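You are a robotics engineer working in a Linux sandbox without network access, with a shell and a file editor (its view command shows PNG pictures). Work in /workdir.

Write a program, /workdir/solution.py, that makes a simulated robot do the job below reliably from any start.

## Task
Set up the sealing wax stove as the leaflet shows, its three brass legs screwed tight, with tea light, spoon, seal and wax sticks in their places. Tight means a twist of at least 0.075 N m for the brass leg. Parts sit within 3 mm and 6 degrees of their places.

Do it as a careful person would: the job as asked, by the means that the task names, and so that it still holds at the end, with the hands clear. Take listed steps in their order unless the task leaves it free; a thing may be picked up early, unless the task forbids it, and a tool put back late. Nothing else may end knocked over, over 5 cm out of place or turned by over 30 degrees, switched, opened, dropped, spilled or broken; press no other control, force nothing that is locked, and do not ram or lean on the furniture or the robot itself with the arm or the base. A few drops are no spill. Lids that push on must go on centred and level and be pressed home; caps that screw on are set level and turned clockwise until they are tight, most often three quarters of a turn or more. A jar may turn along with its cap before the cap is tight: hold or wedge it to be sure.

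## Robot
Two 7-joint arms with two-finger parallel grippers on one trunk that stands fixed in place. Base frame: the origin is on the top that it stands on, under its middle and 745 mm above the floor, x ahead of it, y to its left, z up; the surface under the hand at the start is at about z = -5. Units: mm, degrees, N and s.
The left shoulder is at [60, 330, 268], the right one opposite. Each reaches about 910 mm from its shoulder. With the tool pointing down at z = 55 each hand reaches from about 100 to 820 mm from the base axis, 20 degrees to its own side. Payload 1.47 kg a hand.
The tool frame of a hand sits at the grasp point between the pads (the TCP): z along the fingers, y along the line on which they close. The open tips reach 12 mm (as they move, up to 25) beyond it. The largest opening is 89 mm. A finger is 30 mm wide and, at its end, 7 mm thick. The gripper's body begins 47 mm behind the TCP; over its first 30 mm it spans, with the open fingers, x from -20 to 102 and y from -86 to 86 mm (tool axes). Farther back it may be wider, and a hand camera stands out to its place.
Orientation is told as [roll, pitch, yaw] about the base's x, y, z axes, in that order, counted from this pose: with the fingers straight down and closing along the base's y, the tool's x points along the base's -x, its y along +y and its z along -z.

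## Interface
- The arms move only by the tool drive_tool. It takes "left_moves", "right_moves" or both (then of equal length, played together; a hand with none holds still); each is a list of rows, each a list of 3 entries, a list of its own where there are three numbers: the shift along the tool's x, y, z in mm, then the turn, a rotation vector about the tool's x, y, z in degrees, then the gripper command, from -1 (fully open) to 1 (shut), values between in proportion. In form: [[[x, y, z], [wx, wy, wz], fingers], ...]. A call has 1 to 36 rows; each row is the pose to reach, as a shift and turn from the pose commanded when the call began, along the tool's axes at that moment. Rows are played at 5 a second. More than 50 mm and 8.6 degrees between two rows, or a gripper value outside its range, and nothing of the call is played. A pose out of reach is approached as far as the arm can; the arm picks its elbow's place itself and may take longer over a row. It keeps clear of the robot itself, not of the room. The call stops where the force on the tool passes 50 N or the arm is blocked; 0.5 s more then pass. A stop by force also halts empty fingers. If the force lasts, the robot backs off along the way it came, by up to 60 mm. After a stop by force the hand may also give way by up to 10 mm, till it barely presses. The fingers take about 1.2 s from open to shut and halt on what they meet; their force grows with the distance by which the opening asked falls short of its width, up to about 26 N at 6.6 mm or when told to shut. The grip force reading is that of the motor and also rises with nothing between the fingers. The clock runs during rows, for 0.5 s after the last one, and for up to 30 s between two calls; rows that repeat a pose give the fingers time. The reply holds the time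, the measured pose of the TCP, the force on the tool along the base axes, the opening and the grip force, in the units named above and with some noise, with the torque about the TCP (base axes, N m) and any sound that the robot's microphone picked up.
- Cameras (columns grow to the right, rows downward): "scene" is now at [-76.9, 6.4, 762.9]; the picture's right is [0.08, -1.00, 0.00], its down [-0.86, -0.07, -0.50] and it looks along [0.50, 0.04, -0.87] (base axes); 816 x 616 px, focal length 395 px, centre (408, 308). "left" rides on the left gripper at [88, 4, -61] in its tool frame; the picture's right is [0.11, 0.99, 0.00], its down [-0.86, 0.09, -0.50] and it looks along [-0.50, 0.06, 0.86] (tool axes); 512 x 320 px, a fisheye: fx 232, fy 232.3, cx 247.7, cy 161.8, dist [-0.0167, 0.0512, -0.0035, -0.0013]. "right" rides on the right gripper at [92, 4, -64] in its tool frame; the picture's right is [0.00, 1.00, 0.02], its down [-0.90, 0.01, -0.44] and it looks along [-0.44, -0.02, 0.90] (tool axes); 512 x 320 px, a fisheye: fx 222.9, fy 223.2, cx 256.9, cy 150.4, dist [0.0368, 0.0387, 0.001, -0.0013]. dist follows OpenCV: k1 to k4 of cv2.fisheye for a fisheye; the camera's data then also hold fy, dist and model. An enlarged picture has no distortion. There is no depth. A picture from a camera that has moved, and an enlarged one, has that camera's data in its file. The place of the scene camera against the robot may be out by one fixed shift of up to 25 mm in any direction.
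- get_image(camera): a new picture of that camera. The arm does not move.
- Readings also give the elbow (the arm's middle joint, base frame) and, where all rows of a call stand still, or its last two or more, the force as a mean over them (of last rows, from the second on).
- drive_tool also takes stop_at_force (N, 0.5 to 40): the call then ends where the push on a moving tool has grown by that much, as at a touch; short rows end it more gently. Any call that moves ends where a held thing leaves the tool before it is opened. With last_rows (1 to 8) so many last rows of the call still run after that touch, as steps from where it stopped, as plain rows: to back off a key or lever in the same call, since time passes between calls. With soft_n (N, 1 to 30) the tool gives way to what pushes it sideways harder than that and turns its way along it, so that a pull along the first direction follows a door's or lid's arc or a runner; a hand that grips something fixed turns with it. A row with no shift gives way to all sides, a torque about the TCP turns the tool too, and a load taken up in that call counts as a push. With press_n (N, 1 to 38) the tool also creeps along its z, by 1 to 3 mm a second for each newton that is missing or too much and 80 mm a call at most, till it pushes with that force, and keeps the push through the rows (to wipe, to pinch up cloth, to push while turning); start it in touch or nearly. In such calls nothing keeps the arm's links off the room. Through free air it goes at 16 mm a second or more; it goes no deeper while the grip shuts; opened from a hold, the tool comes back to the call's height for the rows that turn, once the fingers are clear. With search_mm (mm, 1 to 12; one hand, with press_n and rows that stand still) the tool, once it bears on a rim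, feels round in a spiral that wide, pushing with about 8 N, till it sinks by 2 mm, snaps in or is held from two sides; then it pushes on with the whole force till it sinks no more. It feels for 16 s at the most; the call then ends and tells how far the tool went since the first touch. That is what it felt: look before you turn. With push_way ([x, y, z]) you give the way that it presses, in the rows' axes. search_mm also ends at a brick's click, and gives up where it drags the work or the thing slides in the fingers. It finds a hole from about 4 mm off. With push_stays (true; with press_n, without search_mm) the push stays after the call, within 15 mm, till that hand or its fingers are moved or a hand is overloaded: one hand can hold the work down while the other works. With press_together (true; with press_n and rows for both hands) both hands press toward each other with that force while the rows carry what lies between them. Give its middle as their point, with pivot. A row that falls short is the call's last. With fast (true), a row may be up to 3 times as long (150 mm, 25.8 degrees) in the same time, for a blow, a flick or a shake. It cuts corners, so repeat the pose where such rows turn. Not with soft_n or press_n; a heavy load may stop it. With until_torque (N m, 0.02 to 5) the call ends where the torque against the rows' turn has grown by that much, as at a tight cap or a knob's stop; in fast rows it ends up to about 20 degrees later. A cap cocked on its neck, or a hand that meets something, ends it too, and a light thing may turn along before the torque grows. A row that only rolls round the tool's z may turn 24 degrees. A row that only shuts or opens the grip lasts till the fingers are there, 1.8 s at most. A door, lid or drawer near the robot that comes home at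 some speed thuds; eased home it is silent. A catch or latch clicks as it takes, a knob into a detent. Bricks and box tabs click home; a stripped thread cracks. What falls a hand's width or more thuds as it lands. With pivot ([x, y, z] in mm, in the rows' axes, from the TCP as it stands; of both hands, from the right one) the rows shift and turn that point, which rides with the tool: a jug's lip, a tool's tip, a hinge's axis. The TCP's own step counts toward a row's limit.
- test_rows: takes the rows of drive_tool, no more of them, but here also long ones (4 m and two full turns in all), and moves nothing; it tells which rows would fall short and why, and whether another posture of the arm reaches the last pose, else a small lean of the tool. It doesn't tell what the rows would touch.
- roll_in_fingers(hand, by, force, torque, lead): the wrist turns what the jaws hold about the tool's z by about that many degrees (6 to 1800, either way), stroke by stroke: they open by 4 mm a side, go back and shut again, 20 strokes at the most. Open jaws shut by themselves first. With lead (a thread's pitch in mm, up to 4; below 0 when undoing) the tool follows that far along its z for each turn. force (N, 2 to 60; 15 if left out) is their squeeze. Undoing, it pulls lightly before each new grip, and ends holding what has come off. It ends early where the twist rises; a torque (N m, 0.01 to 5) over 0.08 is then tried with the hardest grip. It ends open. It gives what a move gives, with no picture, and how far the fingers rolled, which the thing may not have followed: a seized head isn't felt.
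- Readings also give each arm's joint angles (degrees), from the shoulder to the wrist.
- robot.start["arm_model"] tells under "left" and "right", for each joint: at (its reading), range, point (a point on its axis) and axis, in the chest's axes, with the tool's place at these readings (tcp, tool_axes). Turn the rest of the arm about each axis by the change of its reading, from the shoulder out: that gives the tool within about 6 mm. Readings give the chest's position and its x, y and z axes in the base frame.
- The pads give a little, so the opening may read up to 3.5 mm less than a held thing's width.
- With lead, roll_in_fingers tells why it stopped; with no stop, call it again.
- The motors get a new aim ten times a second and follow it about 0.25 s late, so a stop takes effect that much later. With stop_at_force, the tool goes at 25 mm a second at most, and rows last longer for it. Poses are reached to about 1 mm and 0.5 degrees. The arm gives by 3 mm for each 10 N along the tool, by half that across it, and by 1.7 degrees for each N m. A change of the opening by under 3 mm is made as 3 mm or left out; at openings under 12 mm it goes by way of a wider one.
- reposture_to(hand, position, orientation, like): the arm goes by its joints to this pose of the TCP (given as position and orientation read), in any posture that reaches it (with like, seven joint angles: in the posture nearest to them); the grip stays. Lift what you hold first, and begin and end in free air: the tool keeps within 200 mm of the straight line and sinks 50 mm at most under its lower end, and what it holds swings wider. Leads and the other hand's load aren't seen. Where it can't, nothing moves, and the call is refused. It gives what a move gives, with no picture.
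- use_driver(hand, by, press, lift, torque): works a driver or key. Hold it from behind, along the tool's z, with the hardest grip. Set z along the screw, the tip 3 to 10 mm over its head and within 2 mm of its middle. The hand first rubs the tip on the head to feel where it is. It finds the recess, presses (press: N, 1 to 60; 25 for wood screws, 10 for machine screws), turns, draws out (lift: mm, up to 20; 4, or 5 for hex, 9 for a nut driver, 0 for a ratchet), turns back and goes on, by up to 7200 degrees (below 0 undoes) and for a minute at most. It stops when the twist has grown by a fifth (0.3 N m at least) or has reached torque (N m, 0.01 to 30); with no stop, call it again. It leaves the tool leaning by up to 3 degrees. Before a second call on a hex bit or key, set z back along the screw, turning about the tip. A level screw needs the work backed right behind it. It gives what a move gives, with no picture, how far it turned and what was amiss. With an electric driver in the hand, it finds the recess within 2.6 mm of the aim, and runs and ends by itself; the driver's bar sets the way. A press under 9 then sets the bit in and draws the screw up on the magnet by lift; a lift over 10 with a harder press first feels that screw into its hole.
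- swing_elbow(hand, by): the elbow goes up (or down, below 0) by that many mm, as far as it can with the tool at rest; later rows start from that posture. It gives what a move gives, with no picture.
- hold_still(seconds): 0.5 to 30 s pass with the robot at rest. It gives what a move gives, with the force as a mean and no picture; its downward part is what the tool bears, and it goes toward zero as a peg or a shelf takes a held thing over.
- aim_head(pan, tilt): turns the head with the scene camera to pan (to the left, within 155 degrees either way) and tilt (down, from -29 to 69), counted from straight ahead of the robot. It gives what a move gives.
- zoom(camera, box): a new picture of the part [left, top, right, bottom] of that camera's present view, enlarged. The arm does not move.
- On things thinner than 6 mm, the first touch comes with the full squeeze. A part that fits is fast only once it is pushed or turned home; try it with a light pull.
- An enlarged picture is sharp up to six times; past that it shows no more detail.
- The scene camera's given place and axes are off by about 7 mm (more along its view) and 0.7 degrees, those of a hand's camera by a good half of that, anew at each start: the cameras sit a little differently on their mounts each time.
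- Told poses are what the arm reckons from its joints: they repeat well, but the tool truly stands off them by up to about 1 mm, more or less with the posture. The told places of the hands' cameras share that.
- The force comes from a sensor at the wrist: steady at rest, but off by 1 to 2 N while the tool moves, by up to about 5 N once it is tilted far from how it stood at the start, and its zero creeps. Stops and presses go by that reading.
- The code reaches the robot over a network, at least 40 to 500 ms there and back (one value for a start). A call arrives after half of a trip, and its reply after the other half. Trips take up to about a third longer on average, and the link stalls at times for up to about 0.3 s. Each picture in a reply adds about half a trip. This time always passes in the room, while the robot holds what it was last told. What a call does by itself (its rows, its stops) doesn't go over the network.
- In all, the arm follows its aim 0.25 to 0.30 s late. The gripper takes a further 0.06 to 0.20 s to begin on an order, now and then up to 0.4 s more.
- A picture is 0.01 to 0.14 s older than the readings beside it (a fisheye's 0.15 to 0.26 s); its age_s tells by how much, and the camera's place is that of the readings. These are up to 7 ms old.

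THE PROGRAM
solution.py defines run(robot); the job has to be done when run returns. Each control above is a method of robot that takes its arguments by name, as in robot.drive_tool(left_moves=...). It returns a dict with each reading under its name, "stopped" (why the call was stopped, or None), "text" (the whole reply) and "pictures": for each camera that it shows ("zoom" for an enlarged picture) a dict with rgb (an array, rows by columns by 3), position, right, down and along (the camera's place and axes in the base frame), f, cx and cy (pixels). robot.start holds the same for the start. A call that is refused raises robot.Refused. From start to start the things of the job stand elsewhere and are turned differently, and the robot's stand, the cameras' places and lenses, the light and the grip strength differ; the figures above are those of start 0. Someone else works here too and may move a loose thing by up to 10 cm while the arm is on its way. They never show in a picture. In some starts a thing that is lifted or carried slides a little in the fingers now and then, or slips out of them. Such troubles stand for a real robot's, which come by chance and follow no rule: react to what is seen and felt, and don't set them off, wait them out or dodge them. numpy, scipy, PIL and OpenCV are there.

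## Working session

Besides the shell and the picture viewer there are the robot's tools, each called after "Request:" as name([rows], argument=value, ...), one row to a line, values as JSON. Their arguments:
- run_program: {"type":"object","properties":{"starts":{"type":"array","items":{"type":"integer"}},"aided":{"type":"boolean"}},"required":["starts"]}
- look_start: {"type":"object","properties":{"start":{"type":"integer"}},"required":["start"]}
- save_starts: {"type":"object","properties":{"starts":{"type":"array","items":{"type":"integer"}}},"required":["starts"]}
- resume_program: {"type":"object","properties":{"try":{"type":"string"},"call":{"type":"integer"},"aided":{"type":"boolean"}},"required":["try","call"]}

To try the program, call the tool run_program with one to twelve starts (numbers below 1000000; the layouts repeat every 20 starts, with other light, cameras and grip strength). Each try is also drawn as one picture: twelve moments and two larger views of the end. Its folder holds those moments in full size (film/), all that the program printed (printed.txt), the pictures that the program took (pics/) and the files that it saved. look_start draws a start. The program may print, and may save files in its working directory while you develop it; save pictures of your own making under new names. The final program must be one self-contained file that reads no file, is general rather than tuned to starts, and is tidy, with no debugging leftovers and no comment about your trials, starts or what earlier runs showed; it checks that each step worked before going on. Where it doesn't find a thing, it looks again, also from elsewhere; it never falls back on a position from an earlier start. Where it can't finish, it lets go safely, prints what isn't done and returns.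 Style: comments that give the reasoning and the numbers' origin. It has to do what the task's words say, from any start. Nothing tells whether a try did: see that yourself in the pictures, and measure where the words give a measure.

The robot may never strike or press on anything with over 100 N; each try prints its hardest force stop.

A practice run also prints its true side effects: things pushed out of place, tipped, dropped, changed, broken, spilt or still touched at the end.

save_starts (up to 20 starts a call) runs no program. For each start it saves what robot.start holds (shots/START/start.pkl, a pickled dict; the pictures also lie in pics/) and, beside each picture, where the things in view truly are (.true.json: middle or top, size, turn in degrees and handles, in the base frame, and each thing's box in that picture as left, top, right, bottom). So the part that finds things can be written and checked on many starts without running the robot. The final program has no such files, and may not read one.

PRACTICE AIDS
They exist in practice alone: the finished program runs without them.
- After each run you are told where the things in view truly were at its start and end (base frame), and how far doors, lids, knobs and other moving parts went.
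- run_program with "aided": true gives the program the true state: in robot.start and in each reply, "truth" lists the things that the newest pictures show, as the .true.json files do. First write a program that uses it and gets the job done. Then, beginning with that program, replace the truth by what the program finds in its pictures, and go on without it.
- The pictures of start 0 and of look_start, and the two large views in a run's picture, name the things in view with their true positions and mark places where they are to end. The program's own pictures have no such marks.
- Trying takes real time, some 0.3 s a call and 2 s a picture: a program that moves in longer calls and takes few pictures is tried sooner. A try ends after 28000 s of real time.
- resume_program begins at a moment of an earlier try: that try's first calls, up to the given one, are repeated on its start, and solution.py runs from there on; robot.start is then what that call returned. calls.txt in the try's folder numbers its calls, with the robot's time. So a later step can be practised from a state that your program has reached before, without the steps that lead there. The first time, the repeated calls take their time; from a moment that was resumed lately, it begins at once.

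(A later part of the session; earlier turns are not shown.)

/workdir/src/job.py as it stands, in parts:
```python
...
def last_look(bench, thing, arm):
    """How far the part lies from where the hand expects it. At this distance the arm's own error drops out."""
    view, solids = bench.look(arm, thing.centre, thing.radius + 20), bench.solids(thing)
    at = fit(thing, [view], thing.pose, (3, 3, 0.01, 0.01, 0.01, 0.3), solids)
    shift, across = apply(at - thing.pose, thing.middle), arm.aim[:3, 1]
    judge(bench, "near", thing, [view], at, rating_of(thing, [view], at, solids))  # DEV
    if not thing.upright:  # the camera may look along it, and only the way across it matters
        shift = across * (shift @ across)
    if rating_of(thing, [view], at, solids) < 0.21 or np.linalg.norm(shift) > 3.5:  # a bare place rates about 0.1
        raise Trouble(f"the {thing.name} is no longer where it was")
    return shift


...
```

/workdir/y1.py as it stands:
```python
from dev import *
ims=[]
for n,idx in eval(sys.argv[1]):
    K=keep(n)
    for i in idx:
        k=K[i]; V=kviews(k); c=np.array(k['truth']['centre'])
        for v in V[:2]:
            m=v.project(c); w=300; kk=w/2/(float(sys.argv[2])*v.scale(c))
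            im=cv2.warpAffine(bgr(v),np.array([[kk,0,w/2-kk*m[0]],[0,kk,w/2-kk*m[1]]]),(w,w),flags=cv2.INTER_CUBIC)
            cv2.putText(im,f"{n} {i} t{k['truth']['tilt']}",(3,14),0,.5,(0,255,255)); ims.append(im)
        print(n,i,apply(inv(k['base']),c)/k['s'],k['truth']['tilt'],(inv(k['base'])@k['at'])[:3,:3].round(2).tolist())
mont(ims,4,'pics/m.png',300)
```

Request:
run_program(starts=[301,303,306,307,310,311,313,314,316,317,318,319], aided=true)

```text
start 301: the program ran to its end; ended at 1708 s after 1064 calls; force stops 0; side effects: none; picture: runs/027_start301/film.png
truly, at the start (base frame, mm): red wax stick middle [249.0, -211.0, 39.0], turned 6.0 degrees; blue wax stick middle [247.0, -252.0, 39.0], turned 87.0 degrees; tea light middle [297.0, 175.0, 9.0], turned 55.0 degrees; wooden stove ring middle [466.0, 296.0, 6.0], turned -58.0 degrees; melting spoon middle [367.0, -174.0, 14.0], turned 116.0 degrees; seal stamp middle [207.0, 6.0, 38.0], turned 130.0 degrees; brass leg middle [253.0, 344.0, 2.0], turned 88.0 degrees; brass leg middle [231.0, 110.0, 8.0], turned -150.0 degrees; brass leg middle [170.0, 241.0, -3.0], turned 179.0 degrees; marble stove base middle [317.0, 11.0, 41.0], turned -93.0 degrees; green project board middle [335.0, 10.0, 2.0], turned -93.0 degrees; leaflet middle [609.0, -5.0, 123.0], turned -94.0 degrees
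truly, at the end (base frame, mm): red wax stick middle [249.0, -211.0, 39.0], turned 6.0 degrees; blue wax stick middle [247.0, -252.0, 39.0], turned 87.0 degrees; tea light middle [297.0, 175.0, 9.0], turned 55.0 degrees; wooden stove ring middle [466.0, 296.0, 6.0], turned -58.0 degrees; melting spoon middle [367.0, -174.0, 14.0], turned 116.0 degrees; seal stamp middle [207.0, 6.0, 38.0], turned 130.0 degrees; brass leg middle [321.0, 88.0, 47.0], turned 39.0 degrees; brass leg middle [347.0, 38.0, 47.0], turned 102.0 degrees; brass leg middle [114.0, 267.0, -3.0], turned 89.0 degrees

start 303: the program ran to its end; ended at 1090 s after 531 calls; force stops 0; side effects: none; picture: runs/027_start303/film.png
truly, at the start (base frame, mm): red wax stick middle [261.0, -280.0, 42.0], turned -5.0 degrees; blue wax stick middle [256.0, -238.0, 42.0], turned -78.0 degrees; tea light middle [390.0, -3.0, 12.0], turned -141.0 degrees; wooden stove ring middle [325.0, 293.0, 9.0], turned 168.0 degrees; melting spoon middle [404.0, -189.0, 17.0], turned 160.0 degrees; seal stamp middle [178.0, -9.0, 41.0], turned -75.0 degrees; brass leg middle [228.0, 280.0, 12.0], turned 48.0 degrees; brass leg middle [92.0, 93.0, 0.0], turned 167.0 degrees; brass leg middle [182.0, 88.0, 12.0], turned -88.0 degrees; leaflet middle [571.0, 50.0, 126.0], turned -85.0 degrees; marble stove base middle [288.0, -6.0, 45.0], turned -84.0 degrees; green project board middle [307.0, -4.0, 6.0], turned -84.0 degrees
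truly, at the end (base frame, mm): red wax stick middle [261.0, -280.0, 42.0], turned -5.0 degrees; blue wax stick middle [256.0, -238.0, 42.0], turned -78.0 degrees; tea light middle [390.0, -3.0, 12.0], turned -141.0 degrees; wooden stove ring middle [374.0, 169.0, 9.0], turned 120.0 degrees; melting spoon middle [404.0, -189.0, 17.0], turned 160.0 degrees; seal stamp middle [178.0, -9.0, 41.0], turned -75.0 degrees; brass leg middle [281.0, 72.0, 51.0], turned -167.0 degrees; brass leg middle [314.0, 26.0, 51.0], turned 58.0 degrees; brass leg middle [127.0, 309.0, 0.0], turned -16.0 degrees; leaflet middle [571.0, 50.0, 126.0], turned -85.0 degrees

start 306: the program ran to its end; ended at 2073 s after 936 calls; force stops 0; side effects: none; picture: runs/027_start306/film.png
truly, at the start (base frame, mm): red wax stick middle [266.0, -327.0, 42.0], turned -2.0 degrees; blue wax stick middle [275.0, -351.0, 42.0], turned 98.0 degrees; tea light middle [441.0, -79.0, 10.0], turned 53.0 degrees; wooden stove ring middle [396.0, 205.0, 7.0], turned -109.0 degrees; melting spoon middle [383.0, -265.0, 15.0], turned 26.0 degrees; seal stamp middle [221.0, -288.0, 41.0], turned -76.0 degrees; brass leg middle [234.0, 159.0, 10.0], turned 139.0 degrees; brass leg middle [226.0, -153.0, 10.0], turned 127.0 degrees; brass leg middle [163.0, -17.0, -2.0], turned -91.0 degrees; leaflet middle [618.0, -49.0, 123.0], turned -84.0 degrees; marble stove base middle [330.0, -77.0, 44.0], turned -84.0 degrees; green project board middle [350.0, -75.0, 3.0], turned -84.0 degrees
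truly, at the end (base frame, mm): red wax stick middle [266.0, -327.0, 42.0], turned -2.0 degrees; blue wax stick middle [275.0, -351.0, 42.0], turned 98.0 degrees; tea light middle [431.0, 4.0, 21.0], turned -170.0 degrees; wooden stove ring middle [396.0, 205.0, 7.0], turned -109.0 degrees; melting spoon middle [382.0, -266.0, 15.0], turned 26.0 degrees; seal stamp middle [221.0, -288.0, 41.0], turned -76.0 degrees; brass leg middle [321.0, 6.0, 51.0], turned -83.0 degrees; brass leg middle [356.0, -42.0, 51.0], turned 145.0 degrees; brass leg middle [297.0, -48.0, 51.0], turned -22.0 degrees; marble stove base middle [329.0, -75.0, 44.0], turned -84.0 degrees; green project board middle [350.0, -75.0, 3.0], turned -84.0 degrees; leaflet middle [618.0, -49.0, 123.0], turned -84.0 degrees

start 307: the program ran to its end; ended at 2068 s after 935 calls; force stops 0; side effects: none; picture: runs/027_start307/film.png
truly, at the start (base frame, mm): red wax stick middle [299.0, -245.0, 48.0], turned -95.0 degrees; blue wax stick middle [277.0, -286.0, 48.0], turned 22.0 degrees; tea light middle [486.0, -41.0, 18.0], turned -152.0 degrees; wooden stove ring middle [440.0, 243.0, 15.0], turned -53.0 degrees; melting spoon middle [452.0, -220.0, 17.0], turned 174.0 degrees; seal stamp middle [272.0, -198.0, 47.0], turned 166.0 degrees; brass leg middle [306.0, 204.0, 18.0], turned -113.0 degrees; brass leg middle [181.0, 174.0, 6.0], turned -3.0 degrees; brass leg middle [243.0, -4.0, 18.0], turned 7.0 degrees; leaflet middle [645.0, -11.0, 132.0], turned -89.0 degrees; marble stove base middle [348.0, -13.0, 51.0], turned -88.0 degrees; green project board middle [367.0, -12.0, 11.0], turned -88.0 degrees
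truly, at the end (base frame, mm): red wax stick middle [299.0, -245.0, 48.0], turned -95.0 degrees; blue wax stick middle [277.0, -286.0, 48.0], turned 22.0 degrees; tea light middle [344.0, 33.0, 32.0], turned -53.0 degrees; wooden stove ring middle [344.0, 32.0, 79.0], turned 153.0 degrees; melting spoon middle [346.0, -5.0, 83.0], turned -87.0 degrees; seal stamp middle [271.0, -198.0, 47.0], turned 166.0 degrees; brass leg middle [316.0, 14.0, 57.0], turned -164.0 degrees; brass leg middle [373.0, 17.0, 57.0], turned 56.0 degrees; brass leg middle [342.0, 66.0, 57.0], turned 85.0 degrees; marble stove base middle [346.0, -13.0, 51.0], turned -87.0 degrees

start 310: the program ran to its end; ended at 1842 s after 838 calls; force stops 0; side effects: none; picture: runs/027_start310/film.png
truly, at the start (base frame, mm): red wax stick middle [278.0, -197.0, 48.0], turned -74.0 degrees; blue wax stick middle [274.0, -156.0, 48.0], turned 98.0 degrees; tea light middle [441.0, 91.0, 18.0], turned -141.0 degrees; wooden stove ring middle [308.0, 387.0, 15.0], turned 174.0 degrees; melting spoon middle [433.0, -26.0, 17.0], turned -75.0 degrees; seal stamp middle [171.0, -157.0, 36.0], turned -7.0 degrees; brass leg middle [251.0, 316.0, 17.0], turned 161.0 degrees; brass leg middle [246.0, 206.0, 17.0], turned 15.0 degrees; brass leg middle [209.0, 86.0, 17.0], turned -95.0 degrees; marble stove base middle [310.0, 81.0, 51.0], turned -85.0 degrees; green project board middle [329.0, 82.0, 11.0], turned -85.0 degrees; leaflet middle [599.0, 98.0, 131.0], turned -86.0 degrees
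truly, at the end (base frame, mm): red wax stick middle [278.0, -197.0, 48.0], turned -74.0 degrees; blue wax stick middle [274.0, -156.0, 48.0], turned 98.0 degrees; tea light middle [310.0, 133.0, 32.0], turned -157.0 degrees; wooden stove ring middle [310.0, 133.0, 79.0], turned -86.0 degrees; melting spoon middle [312.0, 95.0, 84.0], turned -87.0 degrees; seal stamp middle [171.0, -157.0, 36.0], turned -7.0 degrees; brass leg middle [307.0, 166.0, 57.0], turned 101.0 degrees; brass leg middle [339.0, 118.0, 57.0], turned 62.0 degrees; brass leg middle [282.0, 114.0, 57.0], turned -22.0 degrees; leaflet middle [599.0, 98.0, 131.0], turned -86.0 degrees; marble stove base middle [312.0, 87.0, 51.0], turned -87.0 degrees; green project board middle [329.0, 83.0, 11.0], turned -85.0 degrees

start 311: the program ran to its end; ended at 1441 s after 639 calls; force stops 0; side effects: none; picture: runs/027_start311/film.png
truly, at the start (base frame, mm): red wax stick middle [309.0, -300.0, 48.0], turned 96.0 degrees; blue wax stick middle [326.0, -254.0, 48.0], turned 100.0 degrees; tea light middle [454.0, 103.0, 17.0], turned 65.0 degrees; wooden stove ring middle [393.0, 275.0, 14.0], turned 120.0 degrees; melting spoon middle [477.0, -148.0, 16.0], turned -94.0 degrees; seal stamp middle [264.0, -102.0, 47.0], turned 17.0 degrees; brass leg middle [301.0, 204.0, 17.0], turned -152.0 degrees; brass leg middle [218.0, 92.0, 17.0], turned 99.0 degrees; brass leg middle [173.0, 75.0, 5.0], turned -50.0 degrees; marble stove base middle [340.0, -20.0, 51.0], turned -84.0 degrees; green project board middle [359.0, -18.0, 11.0], turned -84.0 degrees; leaflet middle [627.0, 9.0, 131.0], turned -84.0 degrees
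truly, at the end (base frame, mm): red wax stick middle [309.0, -300.0, 48.0], turned 96.0 degrees; blue wax stick middle [326.0, -254.0, 48.0], turned 100.0 degrees; tea light middle [335.0, 27.0, 32.0], turned -134.0 degrees; wooden stove ring middle [336.0, 27.0, 79.0], turned 156.0 degrees; melting spoon middle [339.0, -11.0, 83.0], turned -84.0 degrees; seal stamp middle [264.0, -102.0, 47.0], turned 17.0 degrees; brass leg middle [331.0, 60.0, 57.0], turned 6.0 degrees; brass leg middle [307.0, 7.0, 57.0], turned -123.0 degrees; brass leg middle [366.0, 13.0, 57.0], turned -35.0 degrees; marble stove base middle [339.0, -19.0, 51.0], turned -84.0 degrees; green project board middle [359.0, -18.0, 11.0], turned -84.0 degrees

start 313: the program ran to its end; ended at 1784 s after 863 calls; force stops 0; side effects: none; picture: runs/027_start313/film.png
truly, at the start (base frame, mm): red wax stick middle [237.0, -300.0, 43.0], turned 79.0 degrees; blue wax stick middle [216.0, -331.0, 43.0], turned 179.0 degrees; tea light middle [385.0, 23.0, 11.0], turned 99.0 degrees; wooden stove ring middle [300.0, 278.0, 7.0], turned 72.0 degrees; melting spoon middle [301.0, -222.0, 16.0], turned 13.0 degrees; seal stamp middle [165.0, -239.0, 42.0], turned 36.0 degrees; brass leg middle [237.0, 297.0, -1.0], turned -149.0 degrees; brass leg middle [218.0, -69.0, 11.0], turned 150.0 degrees; brass leg middle [250.0, 74.0, 11.0], turned -125.0 degrees; leaflet middle [585.0, -54.0, 124.0], turned -90.0 degrees; marble stove base middle [296.0, -57.0, 46.0], turned -90.0 degrees; green project board middle [316.0, -56.0, 4.0], turned -90.0 degrees
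truly, at the end (base frame, mm): red wax stick middle [237.0, -300.0, 43.0], turned 79.0 degrees; blue wax stick middle [216.0, -331.0, 43.0], turned 179.0 degrees; tea light middle [295.0, -8.0, 26.0], turned -63.0 degrees; wooden stove ring middle [296.0, -8.0, 75.0], turned 150.0 degrees; melting spoon middle [296.0, -48.0, 80.0], turned -90.0 degrees; seal stamp middle [165.0, -239.0, 42.0], turned 36.0 degrees; brass leg middle [326.0, -26.0, 52.0], turned 38.0 degrees; brass leg middle [265.0, -26.0, 52.0], turned 178.0 degrees; brass leg middle [295.0, 27.0, 52.0], turned 16.0 degrees; leaflet middle [587.0, -55.0, 124.0], turned -90.0 degrees; marble stove base middle [296.0, -56.0, 46.0], turned -90.0 degrees; green project board middle [316.0, -56.0, 4.0], turned -90.0 degrees

start 314: the program ran to its end; ended at 2651 s after 1293 calls; force stops 0; side effects: none; picture: runs/027_start314/film.png
truly, at the start (base frame, mm): red wax stick middle [230.0, -290.0, 49.0], turned 93.0 degrees; blue wax stick middle [207.0, -255.0, 49.0], turned 175.0 degrees; tea light middle [360.0, 127.0, 18.0], turned 151.0 degrees; wooden stove ring middle [394.0, 225.0, 16.0], turned 31.0 degrees; melting spoon middle [420.0, -3.0, 18.0], turned 69.0 degrees; seal stamp middle [193.0, 34.0, 49.0], turned 144.0 degrees; brass leg middle [236.0, 230.0, 18.0], turned -139.0 degrees; brass leg middle [238.0, 154.0, 18.0], turned 131.0 degrees; brass leg middle [149.0, 189.0, 18.0], turned -58.0 degrees; leaflet middle [572.0, -4.0, 132.0], turned -89.0 degrees; marble stove base middle [282.0, -10.0, 52.0], turned -89.0 degrees; green project board middle [302.0, -10.0, 12.0], turned -89.0 degrees
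truly, at the end (base frame, mm): red wax stick middle [230.0, -290.0, 49.0], turned 93.0 degrees; blue wax stick middle [207.0, -255.0, 49.0], turned 175.0 degrees; tea light middle [300.0, 192.0, 29.0], turned -90.0 degrees; wooden stove ring middle [384.0, 263.0, 16.0], turned -160.0 degrees; melting spoon middle [417.0, 95.0, 18.0], turned 100.0 degrees; seal stamp middle [276.0, -180.0, 49.0], turned 137.0 degrees; brass leg middle [311.0, 28.0, 58.0], turned 16.0 degrees; brass leg middle [280.0, 78.0, 58.0], turned 12.0 degrees; brass leg middle [252.0, 27.0, 58.0], turned 6.0 degrees; leaflet middle [572.0, -4.0, 132.0], turned -89.0 degrees

start 316: the program ran to its end; ended at 2934 s after 1277 calls; force stops 0; side effects: none; picture: runs/027_start316/film.png
truly, at the start (base frame, mm): red wax stick middle [225.0, -414.0, 49.0], turned -4.0 degrees; blue wax stick middle [207.0, -374.0, 49.0], turned 168.0 degrees; tea light middle [392.0, 65.0, 18.0], turned -29.0 degrees; wooden stove ring middle [479.0, 106.0, 15.0], turned -21.0 degrees; melting spoon middle [311.0, -368.0, 17.0], turned -172.0 degrees; seal stamp middle [193.0, -441.0, 48.0], turned 73.0 degrees; brass leg middle [239.0, 93.0, 18.0], turned -31.0 degrees; brass leg middle [160.0, -110.0, 11.0], turned 179.0 degrees; brass leg middle [141.0, -269.0, 11.0], turned 178.0 degrees; leaflet middle [600.0, -173.0, 131.0], turned -96.0 degrees; marble stove base middle [312.0, -142.0, 52.0], turned -96.0 degrees; green project board middle [332.0, -145.0, 11.0], turned -96.0 degrees
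truly, at the end (base frame, mm): red wax stick middle [225.0, -414.0, 49.0], turned -4.0 degrees; blue wax stick middle [207.0, -374.0, 49.0], turned 168.0 degrees; tea light middle [324.0, -99.0, 33.0], turned 65.0 degrees; wooden stove ring middle [324.0, -99.0, 81.0], turned -99.0 degrees; melting spoon middle [318.0, -138.0, 85.0], turned -99.0 degrees; seal stamp middle [193.0, -441.0, 48.0], turned 73.0 degrees; brass leg middle [328.0, -65.0, 58.0], turned 116.0 degrees; brass leg middle [350.0, -120.0, 58.0], turned 45.0 degrees; brass leg middle [292.0, -112.0, 58.0], turned 135.0 degrees; leaflet middle [601.0, -173.0, 131.0], turned -96.0 degrees; marble stove base middle [316.0, -145.0, 52.0], turned -99.0 degrees; green project board middle [332.0, -145.0, 11.0], turned -96.0 degrees

start 317: the program ran to its end; ended at 1748 s after 749 calls; force stops 0; side effects: none; picture: runs/027_start317/film.png
truly, at the start (base frame, mm): red wax stick middle [275.0, -232.0, 47.0], turned 168.0 degrees; blue wax stick middle [273.0, -191.0, 47.0], turned 80.0 degrees; tea light middle [322.0, 263.0, 17.0], turned 165.0 degrees; wooden stove ring middle [369.0, 335.0, 15.0], turned -132.0 degrees; melting spoon middle [375.0, -161.0, 17.0], turned -26.0 degrees; seal stamp middle [196.0, 85.0, 46.0], turned -38.0 degrees; brass leg middle [221.0, 310.0, 17.0], turned 7.0 degrees; brass leg middle [162.0, 25.0, 6.0], turned -99.0 degrees; brass leg middle [153.0, -76.0, 6.0], turned 14.0 degrees; leaflet middle [617.0, 8.0, 131.0], turned -88.0 degrees; marble stove base middle [321.0, 37.0, 50.0], turned -88.0 degrees; green project board middle [340.0, 38.0, 11.0], turned -88.0 degrees
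truly, at the end (base frame, mm): red wax stick middle [275.0, -232.0, 47.0], turned 168.0 degrees; blue wax stick middle [273.0, -191.0, 47.0], turned 80.0 degrees; tea light middle [320.0, 81.0, 31.0], turned 165.0 degrees; wooden stove ring middle [319.0, 81.0, 77.0], turned 32.0 degrees; melting spoon middle [321.0, 44.0, 81.0], turned -88.0 degrees; seal stamp middle [196.0, 85.0, 46.0], turned -38.0 degrees; brass leg middle [318.0, 114.0, 56.0], turned -1.0 degrees; brass leg middle [292.0, 64.0, 56.0], turned -175.0 degrees; brass leg middle [348.0, 66.0, 56.0], turned 138.0 degrees; marble stove base middle [321.0, 37.0, 50.0], turned -88.0 degrees; green project board middle [340.0, 38.0, 11.0], turned -88.0 degrees

start 318: the program ran to its end; ended at 2402 s after 981 calls; force stops 0; side effects: none; picture: runs/027_start318/film.png
truly, at the start (base frame, mm): red wax stick middle [206.0, -248.0, 49.0], turned 176.0 degrees; blue wax stick middle [221.0, -289.0, 49.0], turned -14.0 degrees; tea light middle [422.0, 46.0, 18.0], turned -46.0 degrees; wooden stove ring middle [459.0, 235.0, 15.0], turned -60.0 degrees; melting spoon middle [415.0, -203.0, 17.0], turned 99.0 degrees; seal stamp middle [228.0, 19.0, 48.0], turned 53.0 degrees; brass leg middle [314.0, 273.0, 17.0], turned 172.0 degrees; brass leg middle [222.0, 104.0, 17.0], turned 159.0 degrees; brass leg middle [208.0, 145.0, 17.0], turned -152.0 degrees; marble stove base middle [311.0, -22.0, 51.0], turned -97.0 degrees; leaflet middle [597.0, -75.0, 131.0], turned -98.0 degrees; green project board middle [330.0, -24.0, 11.0], turned -97.0 degrees
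truly, at the end (base frame, mm): red wax stick middle [206.0, -248.0, 49.0], turned 176.0 degrees; blue wax stick middle [221.0, -289.0, 49.0], turned -14.0 degrees; tea light middle [317.0, 24.0, 32.0], turned 70.0 degrees; wooden stove ring middle [317.0, 24.0, 80.0], turned 143.0 degrees; melting spoon middle [312.0, -14.0, 84.0], turned -97.0 degrees; seal stamp middle [440.0, -70.0, 48.0], turned 88.0 degrees; brass leg middle [321.0, 58.0, 58.0], turned -21.0 degrees; brass leg middle [286.0, 11.0, 58.0], turned 137.0 degrees; brass leg middle [344.0, 4.0, 58.0], turned -74.0 degrees; leaflet middle [597.0, -75.0, 131.0], turned -98.0 degrees; marble stove base middle [311.0, -22.0, 51.0], turned -97.0 degrees; green project board middle [330.0, -24.0, 11.0], turned -97.0 degrees

start 319: the program ran to its end; ended at 1285 s after 548 calls; force stops 0; side effects: none; picture: runs/027_start319/film.png
truly, at the start (base frame, mm): red wax stick middle [207.0, -303.0, 42.0], turned -89.0 degrees; blue wax stick middle [209.0, -262.0, 42.0], turned 88.0 degrees; tea light middle [386.0, 56.0, 12.0], turned 152.0 degrees; wooden stove ring middle [297.0, 225.0, 10.0], turned 131.0 degrees; melting spoon middle [358.0, -148.0, 17.0], turned -94.0 degrees; seal stamp middle [174.0, -14.0, 41.0], turned 126.0 degrees; brass leg middle [202.0, 298.0, 1.0], turned 103.0 degrees; brass leg middle [193.0, 103.0, 12.0], turned 51.0 degrees; brass leg middle [192.0, 190.0, 12.0], turned 3.0 degrees; marble stove base middle [273.0, -40.0, 44.0], turned -92.0 degrees; leaflet middle [564.0, 24.0, 126.0], turned -93.0 degrees; green project board middle [292.0, -40.0, 6.0], turned -92.0 degrees
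truly, at the end (base frame, mm): red wax stick middle [207.0, -303.0, 42.0], turned -89.0 degrees; blue wax stick middle [209.0, -262.0, 42.0], turned 88.0 degrees; tea light middle [386.0, 56.0, 12.0], turned 152.0 degrees; wooden stove ring middle [297.0, 225.0, 10.0], turned 131.0 degrees; melting spoon middle [358.0, -148.0, 17.0], turned -94.0 degrees; seal stamp middle [402.0, -45.0, 41.0], turned 175.0 degrees; brass leg middle [202.0, 298.0, 1.0], turned 103.0 degrees; brass leg middle [36.0, 55.0, 1.0], turned -179.0 degrees; brass leg middle [302.0, -12.0, 50.0], turned 162.0 degrees; leaflet middle [564.0, 24.0, 126.0], turned -93.0 degrees; marble stove base middle [273.0, -39.0, 44.0], turned -92.0 degrees; green project board middle [292.0, -40.0, 6.0], turned -92.0 degrees
```

```bash
cd /workdir; python x14.py 027 | sed 's/no hand can bring  to /nh/g; s/is no longer where it /moved/g' | cut -c1-400
```

```text
301 !moved(83 brass) !slipped(211 brass) !nh(495 hand) !nh(762 hand) !nh(774 hand) !nh(786 hand) !nh(797 hand) SKIP CRASH
303 
  97 DROP brass leg: F20.80/e1/t90,90 L21.77/e1/t90,90 pick L24.77/e0/t0,0 pick OK !nh(393 hand) !nh(410 hand) !nh(422 hand) !nh(436 hand) !nh(485 hand) !nh(504 hand) SKIP CRASH
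306 !moved(88 brass) 
  406 DROP tea light: F41.50/e0/t0,180 L42.53/e2/t176,180 pick L45.81/e1/t179,180 pick L48.26/e62/t31,90 P49.27/e81/t147,90 F50.48/e11/t15,90 L51.42/e2/t165,90 pick !has turned too far in  L57.57/e4/t179,180 pick L61.79/e2/t180,180 pick L64.00/e145/t0,90 P65.45/e6/t117,90 L66.44/e6/t119,90 pick !has turned too far in  L71.79/e2/t180,180 pick L74.00/e106/t0,90 F75.47/e10/t17,90 L76.00/e106/t0,90 P7
307 
  96 DROP brass leg: F20.58/e8/t88,90 L21.69/e1/t92,90 L22.77/e2/t8,8 pick L25.67/e1/t91,90 L26.82/e1/t1,0 pick L29.68/e1/t91,90 !nh L30.58/e1/t91,90 pick L33.67/e1/t0,0 pick OK !moved(562 tea) 
  600 DROP tea light: P56.41/e9/t158,54 L57.45/e5/t9,54 pick !the right arm does not L61.49/e1/t13,13 pick OK 
  823 DROP spoon: P71.69/e1/t22,22 L72.73/e3/t22,22 pick OK
310 
  92 DROP brass leg: F20.82/e1/t90,90 L21.83/e1/t92,90 pick L24.79/e1/t0,0 pick OK !moved(300 brass) 
  436 DROP tea light: P44.53/e2/t175,180 L45.53/e2/t180,180 pick !has turned too far in  L50.80/e3/t180,180 pick L54.82/e3/t179,180 L55.56/e1/t0,0 pick L58.81/e1/t179,180 pick L61.56/e2/t89,90 pick L64.75/e1/t1,0 pick OK
311 
  93 DROP brass leg: P20.74/e1/t90,90 L21.61/e1/t90,90 pick L24.77/e1/t90,90 pick L27.76/e0/t0,0 pick OK 
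  474 DROP tea light: F44.47/e1/t0,0 L45.50/e1/t1,0 pick OK
313 
  98 DROP brass leg: P20.64/e0/t91,90 L21.72/e1/t88,90 L22.74/e1/t1,0 pick L25.74/e1/t89,90 !nh L26.70/e1/t90,90 pick L29.73/e1/t0,0 pick OK !nh(391 hand) !nh(403 hand) 
  574 DROP tea light: P51.49/e3/t23,21 L52.47/e1/t21,21 !nh L53.49/e1/t22,21 pick L56.76/e1/t1,0 pick OK 
  779 DROP spoon: P66.63/e0/t1,0 L67.60/e0/t1,0 pick OK
314 
  97 DROP brass leg: F20.82/e12/t90,90 L21.80/e1/t90,90 pick L24.80/e0/t0,0 pick OK 
  416 DROP tea light: P41.53/e1/t153,156 L42.58/e2/t157,156 L43.77/e1/t0,0 pick L46.58/e2/t157,156 L47.77/e0/t8,8 pick L50.58/e2/t157,156 L51.62/e1/t0,0 pick L54.51/e3/t158,157 !nh L55.52/e2/t165,157 pick L58.78/e0/t180,180 pick L61.00/e149/t0,90 P62.58/e1/t90,90 L63.00/e149/t0,90 P64.41/e1/t139,90 L65.00/e149/t0,90 P66.44/e6/t118,90 L67.37/e6/t118,90 P68.45/e6/t118,90 L69.00/e149/t0,90 !does not 
316 
  125 DROP brass leg: P19.81/e0/t92,90 L20.81/e1/t90,90 !nh L21.77/e0/t108,108 pick L24.87/e0/t90,90 pick L27.71/e0/t0,0 pick OK !nh(444 hand) !nh(457 hand) 
  626 DROP tea light: F52.50/e0/t0,180 L53.54/e2/t176,180 pick L57.00/e222/t0,90 P58.40/e2/t143,90 L59.00/e222/t0,90 F60.47/e303/t0,90 L61.00/e222/t0,90 F62.45/e348/t0,90 L63.00/e222/t0,90 P64.36/e13/t106,90 L65.00/e222/t0,90 F66.51/e370/t10,90 !does not show clearly L67.28/e356/t170,90 P68.56/e1/t89,90 L69.00/e222/t0,90 F70.55/e361/t13,90 L71.24/e367/t168,90 P72.40/e6/t122,90 L73.36/e6/t129,90 P7
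  1165 DROP spoon: F98.64/e9/t8,26 L99.73/e0/t26,26 pick L103.74/e1/t8,8 pick OK
317 
  98 DROP brass leg: P20.77/e0/t89,90 L21.79/e0/t90,90 L22.80/e1/t9,8 pick L25.79/e0/t90,90 !nh L26.78/e0/t90,90 pick L29.78/e0/t0,0 pick OK 
  655 DROP spoon: P57.70/e0/t10,9 L58.60/e0/t10,9 pick OK
318 
  93 DROP brass leg: F20.71/e0/t90,90 L21.79/e0/t91,90 L22.82/e0/t0,0 pick L25.82/e0/t90,90 L26.60/e1/t0,0 pick L29.79/e0/t91,90 !nh L30.75/e1/t92,90 pick L33.71/e2/t0,0 pick OK !nh(422 hand) 
  603 DROP tea light: P54.51/e1/t164,159 L55.59/e1/t160,159 L56.71/e0/t0,0 pick L59.52/e1/t160,159 !nh L60.57/e1/t160,159 pick L63.58/e0/t90,90 pick L66.82/e0/t0,0 pick OK 
  901 DROP spoon: P76.59/e0/t10,10 L77.61/e1/t10,10 pick OK
319 
  99 DROP brass leg: F20.56/e8/t90,90 L21.60/e9/t91,90 L22.82/e0/t0,0 pick L25.51/e9/t91,90 L26.82/e1/t90,90 pick L29.67/e1/t88,90 !nh L30.71/e0/t0,0 pick OK !the fingers met someth(306 fingers) !nh(322 hand) !the fingers met someth(352 fingers) !nh(370 hand) !the fingers met someth(402 fingers) !nh(418 hand) !the left hand's way do(437 left) !no h
```

```bash
cd /workdir && for n in 301 303 319; do echo == $n; grep "^#" runs/027_start$n/log.txt | grep "TROUBLE\|found brass\|locate brass\|perched\| pick \| put \|gone\|DROP" | sed 's/ q \[.*//; s/brass leg//; s/no hand can bring the  to its seat/nh/' | cut -c1-110 | awk 'NR>3' | head -$([ $n = 301 ] && echo 26 || echo 16); done
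```

```text
== 301
#68 [12] found  0.87 [170.8 239.8  -2.6] tilt 90.0 err [ 0.8 -1.2  0.4] tt 90
#68 [15] found  0.84 [230.2 110.6   8.4] tilt 90.1 err [ 0.2 -0.4  0.4] tt 90
#68 [16] found  0.83 [251.9 341.7   3.4] tilt 104.5 err [-0.1 -2.3  1.4] tt 107
#75 [18] locate  0.82 [169.9 240.   -2.5] tilt 90.9 err [-0.1 -1.   0.5] tt 90
#75 pick  left [169.47 240.06  21.7 ] [ -0.   -27.05 177.91] open 29.84
#83 TROUBLE the  is no longer where it was
#87 gone 
#108 [20] locate  0.79 [230.  110.8   9. ] tilt 92.6 err [ 0.  -0.2  1. ] tt 90
#108 pick  left [227.52 109.26  33.09] [  0.   -30.64  32.26] open 29.84
#119 put  False [360.27 256.65  28.3 ] [ 0. 62. 60.] open 29.84
#143 [23] locate  0.71 [347.  234.5  26.5] tilt 0.1 err [-0.  -0.5 -0.5] tt 0
#143 pick  left [346.99 234.55  45.11] [   0.03   -0.12 -102.63] open 29.84
#154 put  True [346.8   37.56  65.38] [ -0.    -0.   146.81] open 29.84
#197 [26] locate  0.87 [252.1 343.9   1.4] tilt 106.6 err [ 0.1 -0.1 -0.6] tt 107
#197 pick  left [254.82 359.61  21.32] [ 0.   61.58 80.23] open 29.84
#209 put  False [359.97 256.13  36.06] [  -0.  -45. -120.] open 29.84
#211 TROUBLE the  slipped
#221 [28] found  0.87 [260.7 350.   -2.6] tilt 90.0 err [ 0.7 -2.   0.4] tt 90
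#240 [29] perched  0.00 [291.   40.7  46.8] tilt 0.0 err [-56.    2.7  -0.2] tt 0
#292 [30] found  0.63 [274.9  34.7  19.7] tilt 116.6 err [-72.1  -3.3 -27.3] tt 0
#302 [31] locate  0.00 [291.   40.7  46.8] tilt 0.0 err [-56.    2.7  -0.2] tt 0
#304 [32] found  0.59 [384.8 -63.4  19.6] tilt 112.7 err [  37.8 -101.4  -27.4] tt 0
#315 [33] locate  0.26 [311.5 -24.4  47.2] tilt 3.6 err [-35.5 -62.4   0.2] tt 0
#343 [34] perched  0.00 [291.   40.7  46.8] tilt 0.0 err [-56.    2.7  -0.2] tt 0
#368 [35] found  0.60 [127.1 265.7  -2.6] tilt 90.0 err [13.1 -1.3  0.4] tt 90
#376 [36] locate  0.62 [113.6 266.   -2.2] tilt 88.9 err [-0.4 -1.   0.8] tt 90
== 303
#70 [14] found  0.83 [181.7  88.2  11.7] tilt 90.1 err [-0.3  0.2 -0.3] tt 90
#70 [15] found  0.82 [91.4 92.9  0.5] tilt 90.0 err [-0.6 -0.1  0.5] tt 90
#70 [17] found  0.77 [228.7 280.4  11.7] tilt 90.0 err [ 0.7  0.4 -0.3] tt 90
#77 [18] locate  0.82 [182.   87.5  12.1] tilt 91.9 err [ 0.  -0.5  0.1] tt 90
#77 pick  right [180.43  87.47  31.58] [   0.      1.9  -177.99] open 30.12
#97 DROP  [-320.    -64.33   56.97]
#102 TROUBLE the  slipped
#107 gone 
#113 [20] found  0.80 [235.9 288.6  11.7] tilt 90.0 err [ 0.9  0.6 -0.3] tt 90
#128 [21] locate  0.77 [236.1 287.   11.7] tilt 90.5 err [ 1.1 -1.  -0.3] tt 90
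#128 pick  left [248.22 276.09  32.42] [  0.    60.51 -41.82] open 30.12
#140 put  False [309.55 153.17  46.33] [ -0. -30. 160.] open 30.12
#162 [24] locate  0.77 [290.5 160.2  30.2] tilt 0.2 err [0.5 0.2 0.2] tt 0
#162 pick  left [290.43 160.17  48.68] [ -0.02   0.18 159.7 ] open 30.12
#173 put  True [280.41  72.26  69.38] [ -0.    -0.   156.02] open 30.12
#225 [27] locate  0.76 [91.7 92.4  0.5] tilt 89.9 err [-0.3 -0.6  0.5] tt 90
== 319
#72 [12] found  0.86 [192.2 103.4  11.8] tilt 90.0 err [-0.8  0.4 -0.2] tt 90
#72 [14] found  0.85 [191.2 191.2  11.8] tilt 90.0 err [-0.8  0.2 -0.2] tt 90
#72 [16] found  0.77 [201.6 298.    0.8] tilt 90.0 err [-0.4 -0.  -0.2] tt 90
#79 [18] locate  0.84 [192.6 103.9  12.2] tilt 89.1 err [-0.4  0.9  0.2] tt 90
#79 pick  right [188.31  98.62  31.78] [ 0.   -0.88 51.06] open 29.85
#99 DROP  [-107.54 -155.     56.83]
#104 TROUBLE the  slipped
#114 [20] found  0.56 [36.3 63.3  0.8] tilt 90.0 err [ 0.3  8.3 -0.2] tt 90
#124 [21] locate  0.60 [36.3 64.2  0.9] tilt 90.9 err [ 0.3  9.2 -0.1] tt 90
#131 pick seal right [173.93 -13.66  74.33] [ -0.09   0.05 131.48] open 38.15
#144 put seal False [402.11 -44.59  74.3 ] [  0.  -0. 180.] open 38.15
#170 [25] locate  0.51 [36.2 64.4  0.8] tilt 90.6 err [ 0.2  9.4 -0.2] tt 90
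#182 [26] locate  0.82 [192.2 192.   11.8] tilt 90.2 err [ 0.2  1.  -0.2] tt 90
#182 pick  left [208.3  193.02  32.67] [-0.   60.23  3.78] open 29.85
#194 put  False [317.64 114.09  46.02] [ -0. -30. 160.] open 29.85
#221 [29] locate  0.67 [37.4 55.9  1.6] tilt 88.1 err [1.4 0.9 0.6] tt 90
```

```bash
cd /workdir && grep "locate brass" runs/027_start303/log.txt | tail -2 | cut -c1-100;  grep "^#" runs/027_start319/log.txt | grep "TROUBLE\|locate brass\| pick " | sed 's/brass leg//' | cut -c1-150 | tail -n +12 | head -14; python y1.py "((301,(36,)),(303,(36,)),(319,(21,29)),(234,()))" 110
```

```text
#504 [45] locate brass leg 0.66 [127.6 308.3   0.7] tilt 91.4 err [ 0.6 -0.7  0.7] tt 90
#517 [46] locate brass leg 0.57 [127.3 308.4   0.4] tilt 90.4 err [ 0.3 -0.6  0.4] tt 90
#235 pick  left [297.94 121.32  48.59] [ 0.01 -0.35 59.83] open 29.85 q [ 42.42 -24.1   -0.89 153.95  -0.91  50.23 -78.  ]
#289 [33] locate  0.69 [202.4 299.2   1. ] tilt 89.4 err [0.4 1.2 0. ] tt 90
#289 pick  left [204.69 315.45  23.37] [ 27.77  56.26 126.99] open 21.85 q [ -56.35   -3.46   -3.28  162.56   30.59   78.1  -150.5 ]
#306 TROUBLE the fingers met something beside the 
#322 [35] locate  0.64 [36.8 55.9  1.2] tilt 89.1 err [0.8 0.9 0.2] tt 90
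#322 TROUBLE no hand can bring the  to its seat
#335 [36] locate  0.63 [202.4 299.8   1.3] tilt 92.5 err [0.4 1.8 0.3] tt 90
#335 pick  left [202.05 324.41  22.48] [ 30.19  59.06 130.64] open 21.85 q [ -44.39    1.54  -18.96  160.06   30.12   79.66 -153.5 ]
#352 TROUBLE the fingers met something beside the 
#370 [38] locate  0.67 [36.6 55.4  1. ] tilt 89.4 err [0.6 0.4 0. ] tt 90
#370 TROUBLE no hand can bring the  to its seat
#385 [39] locate  0.72 [202.1 299.    0.8] tilt 90.0 err [ 0.1  1.  -0.2] tt 90
#385 pick  left [200.44 330.79  22.95] [ 28.2   56.79 128.  ] open 21.85 q [ -51.14   -0.97  -11.73  160.22   28.51   78.97 -151.5 ]
#402 TROUBLE the fingers met something beside the 
301 36 [-264.79 -235.43  -26.97] 90 [[-0.02, -1.0, 0.06], [0.02, -0.06, -1.0], [1.0, -0.02, 0.02]]
303 36 [-311.37   69.29  -17.5 ] 0 [[-0.68, -0.74, -0.0], [0.74, -0.68, 0.0], [-0.0, -0.0, 1.0]]
319 21 [ -91.73 -260.67  -26.35] 90 [[-0.01, -0.06, -1.0], [-0.01, 1.0, -0.06], [1.0, 0.01, -0.02]]
319 29 [ -91.77 -260.62  -26.35] 90 [[-0.04, 0.06, 1.0], [0.15, -0.99, 0.07], [0.99, 0.15, 0.03]]
```

View /workdir/pics/m.png

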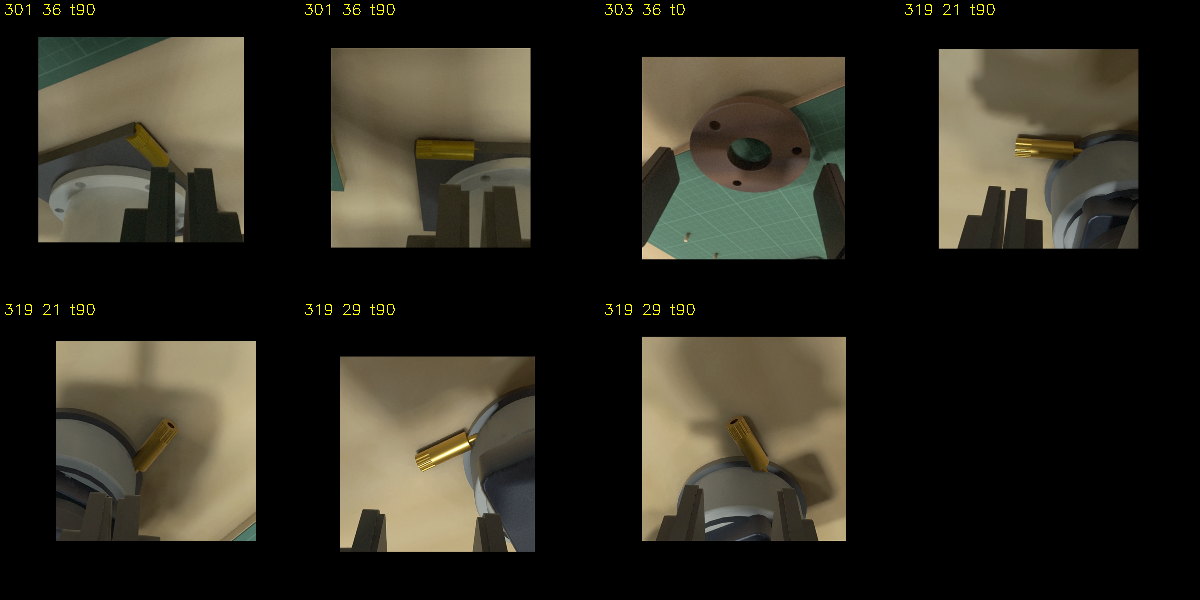

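```bash
cd /workdir && awk '/^#289 pick/,/^#306 TROUBLE/' runs/027_start319/log.txt | cut -c1-260 | sed -n '4,14p'; grep " pick " runs/019_start139/log.txt | head -6 | cut -c1-170; grep -h "test_rows" -A12 exp/*.py | head -50; ls runs/02[2-5]_start234; cat runs/025_start234/printed.txt | cut -c1-330 | head -12
```

```text
    292 drive l 713.8 [206.1, 351.1, 85.6] [27.8, 56.1, 127.3] F [0.9, -1.1, -0.2] [0.11, 0.05, -0.13] w 21.5 0.2 q7 -149.2   
    293 drive l 716.9 [208.9, 316.4, 41.0] [27.8, 56.1, 127.2] F [0.9, -0.9, 0.0] [0.12, 0.05, -0.13] w 21.5 0.1 q7 -157.5   
#295 [34] near brass leg 0.74 [202.  297.9   1. ] tilt 89.4 err [-0.  -0.1  0. ] tt 90
    296 drive l 719.1 [208.9, 316.5, 41.0] [27.8, 56.1, 127.2] F [1.0, -0.8, 0.0] [0.11, 0.06, -0.15] w 21.5 0.0 q7 -157.5   
    297 drive l 720.7 [206.9, 315.9, 32.8] [27.8, 56.1, 127.2] F [0.9, -0.8, -0.1] [0.09, 0.04, -0.14] w 21.5 0.2 q7 -159.5  ["left hand out of reach, approached as far as the arm can: row 5 (row 5: the arm would meet the robot's body; s"] 
    298 drive l 721.9 [208.1, 316.8, 41.3] [27.7, 56.1, 126.7] F [0.7, -0.8, -0.4] [0.06, 0.02, -0.12] w 21.5 0.1 q7 -157.5   
    299 drive l 723.0 [206.9, 316.0, 41.4] [27.8, 56.1, 126.7] F [0.8, -0.8, -0.3] [0.06, 0.03, -0.12] w 21.5 0.1 q7 -157.5   
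    300 drive l 724.2 [206.9, 316.0, 38.7] [27.8, 56.1, 126.7] F [0.9, -0.9, -0.3] [0.08, 0.03, -0.13] w 21.5 0.0 q7 -158.1  ["left hand out of reach, approached as far as the arm can: row 3 (row 3: the arm would meet the robot's body; s"] 
    301 drive l 725.2 [206.7, 316.1, 41.5] [27.9, 56.8, 127.3] F [0.9, -0.9, -0.2] [0.08, 0.05, -0.14] w 21.5 0.0 q7 -158.4   
    302 drive l 726.2 [208.9, 316.5, 40.4] [27.8, 56.8, 127.2] F [0.6, -0.6, -0.3] [0.05, 0.02, -0.09] w 21.5 0.1 q7 -158.6   
    303 drive l 728.0 [206.7, 316.0, 30.9] [27.9, 56.8, 127.3] F [0.7, -1.1, -0.2] [0.09, 0.02, -0.11] w 21.5 0.0 q7 -160.9  ["left hand out of reach, approached as far as the arm can: row 6 (row 6: the arm would meet the robot's body; s"] 
#79 pick brass leg left [198.9  110.55  36.54] [ 0.   43.9  50.95] open 29.83 q [  18.26  -19.81    0.8   164.22   46.99   63.56 -142.5 ]
#105 pick brass leg left [208.24 192.29  33.24] [-0.   60.03  3.61] open 29.83 q [   5.69   15.93   11.55  133.06   15.92   88.94 -167.  ]
#141 pick brass leg left [326.26 120.21  48.96] [  -0.05   -0.09 -111.12] open 29.83 q [ 38.33 -19.28  -0.15 150.     0.07  49.3  107.  ]
#197 pick brass leg left [206.97 308.24  25.94] [ 20.78  43.15 118.07] open 21.83 q [ -46.95  -22.62   -1.52  169.21   29.18   74.44 -137.  ]
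#234 pick brass leg left [382.82 150.29  48.97] [ 0.03  0.13 20.45] open 29.83 q [  29.4   -12.95   -0.33  144.29   -0.     48.77 -130.5 ]
#292 pick brass leg right [202.37  43.06  37.76] [  16.99  -27.69 -123.86] open 21.83 q [ 75.99  23.51  -1.09 105.09  -7.33  82.75  17.5 ]
        c=inv(a.aim)@T; r=b.robot.test_rows(right_moves=[[c[:3,3].tolist(),rotvec(c[:3,:3]).tolist(),float(np.interp(w,OPENINGS,COMMANDS))]]); return r['text']
    note(ok(top,20)); note(ok(shifted(top,[0,90,-50]),20))
    for ang in (-90,-60,-45):
      for z in (1,30,80):
        for pitch,w in ((60,20),(45,20),(60,68)):
            if w!=20 and z!=1: continue
            u=rot(Z,ang)@X; R=axes_of([0,pitch,ang]); lo,hi=40,130
            def T(r):
                s=carried(pose(axes=R),hand_spheres(w)); return pose(np.r_[60,330,0]+u*(r-(s[:,:3]@u-s[:,3]).min())+Z*(z-(s[:,2]-s[:,3]).min()),R)
            for _ in range(6):
                m=(lo+hi)/2; t=ok(T(m),w)
                if 'body' in t or 'short' in t: lo=m
                else: hi=m
--
    print(robot.test_rows(left_moves=[[[0,0,100],[0,0,0],1],[[0,0,800],[0,0,0],1]]))
runs/022_start234:
calls.txt
film
film.png
keep.pkl
log.txt
pics
printed.txt
shots.pkl
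solution.py

runs/023_start234:
calls.txt
film
film.png
keep.pkl
log.txt
pics
printed.txt
shots.pkl
solution.py

runs/024_start234:
calls.txt
film
film.png
keep.pkl
log.txt
pics
printed.txt
shots.pkl
solution.py

runs/025_start234:
calls.txt
film
film.png
keep.pkl
log.txt
pics
printed.txt
shots.pkl
solution.py
Giving up: end.
Not in place: brass leg, tea light, stove ring, spoon, seal, red wax stick, blue wax stick.
```

```bash
cd /workdir && grep -h "posture\|reach" runs/02[2-5]_start234/log.txt | grep "^#" | cut -c1-420 | sort | uniq | head -8; grep -h "^#" runs/025_start234/log.txt | tail -32 | cut -c1-60 | paste - - - - ; grep -h -o "out of reach, approached as far as the arm can: .*" runs/0[12]*/log.txt | sed 's/rows\? [0-9, to-]*//g' | cut -c40-120 | sort | uniq -c | sort -rn | head; grep -rh "'text'" runs/00[1-5]*/printed.txt | cut -c1-700 | head -3; grep -h "^29[67] " runs/027_start319/calls.txt | cut -c1-600
```

```text
#320 every row is in reach
#320 right hand would fall short: row 1 (row 1: the arm would meet the robot's body; short by 87.0 mm and 0.0 degrees; no clear posture reaches the last pose from here)
#320 every row is in reach	#320 right hand would fall short: row 1 (row 1: the arm woul	#320 ang -90 z 1 pitch 60 w 20 r 130	#320 ang -90 z 1 pitch 45 w 20 r 55.47
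#320 ang -90 z 1 pitch 60 w 68 r 130	#320 ang -90 z 30 pitch 60 w 20 r 130	#320 ang -90 z 30 pitch 45 w 20 r 56.88	#320 ang -90 z 80 pitch 60 w 20 r 86.41
#320 ang -90 z 80 pitch 45 w 20 r 111.72	#320 ang -60 z 1 pitch 60 w 20 r 75.16	#320 ang -60 z 1 pitch 45 w 20 r 62.50	#320 ang -60 z 1 pitch 60 w 68 r 80.78
#320 ang -60 z 30 pitch 60 w 20 r 76.56	#320 ang -60 z 30 pitch 45 w 20 r 65.31	#320 ang -60 z 80 pitch 60 w 20 r 66.72	#320 ang -60 z 80 pitch 45 w 20 r 86.41
#320 ang -45 z 1 pitch 60 w 20 r 80.78	#320 ang -45 z 1 pitch 45 w 20 r 66.72	#320 ang -45 z 1 pitch 60 w 68 r 83.59	#320 ang -45 z 30 pitch 60 w 20 r 80.78
#320 ang -45 z 30 pitch 45 w 20 r 68.12	#320 ang -45 z 80 pitch 60 w 20 r 70.94	#320 ang -45 z 80 pitch 45 w 20 r 62.50	#320 GIVING UP end
#320 END [True, False, True, False, False, False, False, Fal			
     23 arm can: (: the arm would meet the robot's body; s"] 
     13 arm can: (: the arm would meet the robot's body; "] 
      4 arm can: (: the arm would meet the robot's body;"] 
dict_keys(['stopped', 'text', 'time_s', 'left_position', 'left_orientation', 'left_force', 'left_torque', 'left_grip_width', 'left_gripper_force', 'left_joint angles', 'left_elbow', 'right_position', 'right_orientation', 'right_force', 'right_torque', 'right_grip_width', 'right_gripper_force', 'right_joint angles', 'right_elbow', 'chest position', 'chest axes', 'head pan, tilt', 'truth', 'pictures', 'arm_model'])
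7.42 times; it has an f, cx and cy of its own dict_keys(['stopped', 'text', '7.42 times; it has an f, cx and cy of its own', 'truth', 'pictures']) {'position': array([-76.9,   6.4, 762.9]), 'right': array([ 0.0769, -0.997 ,  0.    ]), 'down': array([-0.8628, -0.0665, -0.5011]), 'along': array([ 0.4996,  0.0385, -0.8654]), 'f': 2931.5, 'cx': 1097.9, 'cy': -3.6, 'age_s': 0.035} (616, 816, 3)
dict_keys(['stopped', 'text', 'time_s', 'left_position', 'left_orientation', 'left_force', 'left_torque', 'left_grip_width', 'left_gripper_force', 'left_joint angles', 'left_elbow', 'right_position', 'right_orientation', 'right_force', 'right_torque', 'right_grip_width', 'right_gripper_force', 'right_joint angles', 'right_elbow', 'chest position', 'chest axes', 'head pan, tilt', 'truth', 'pictures'])
296 719.1 s drive_tool
297 720.7 s drive_tool
```

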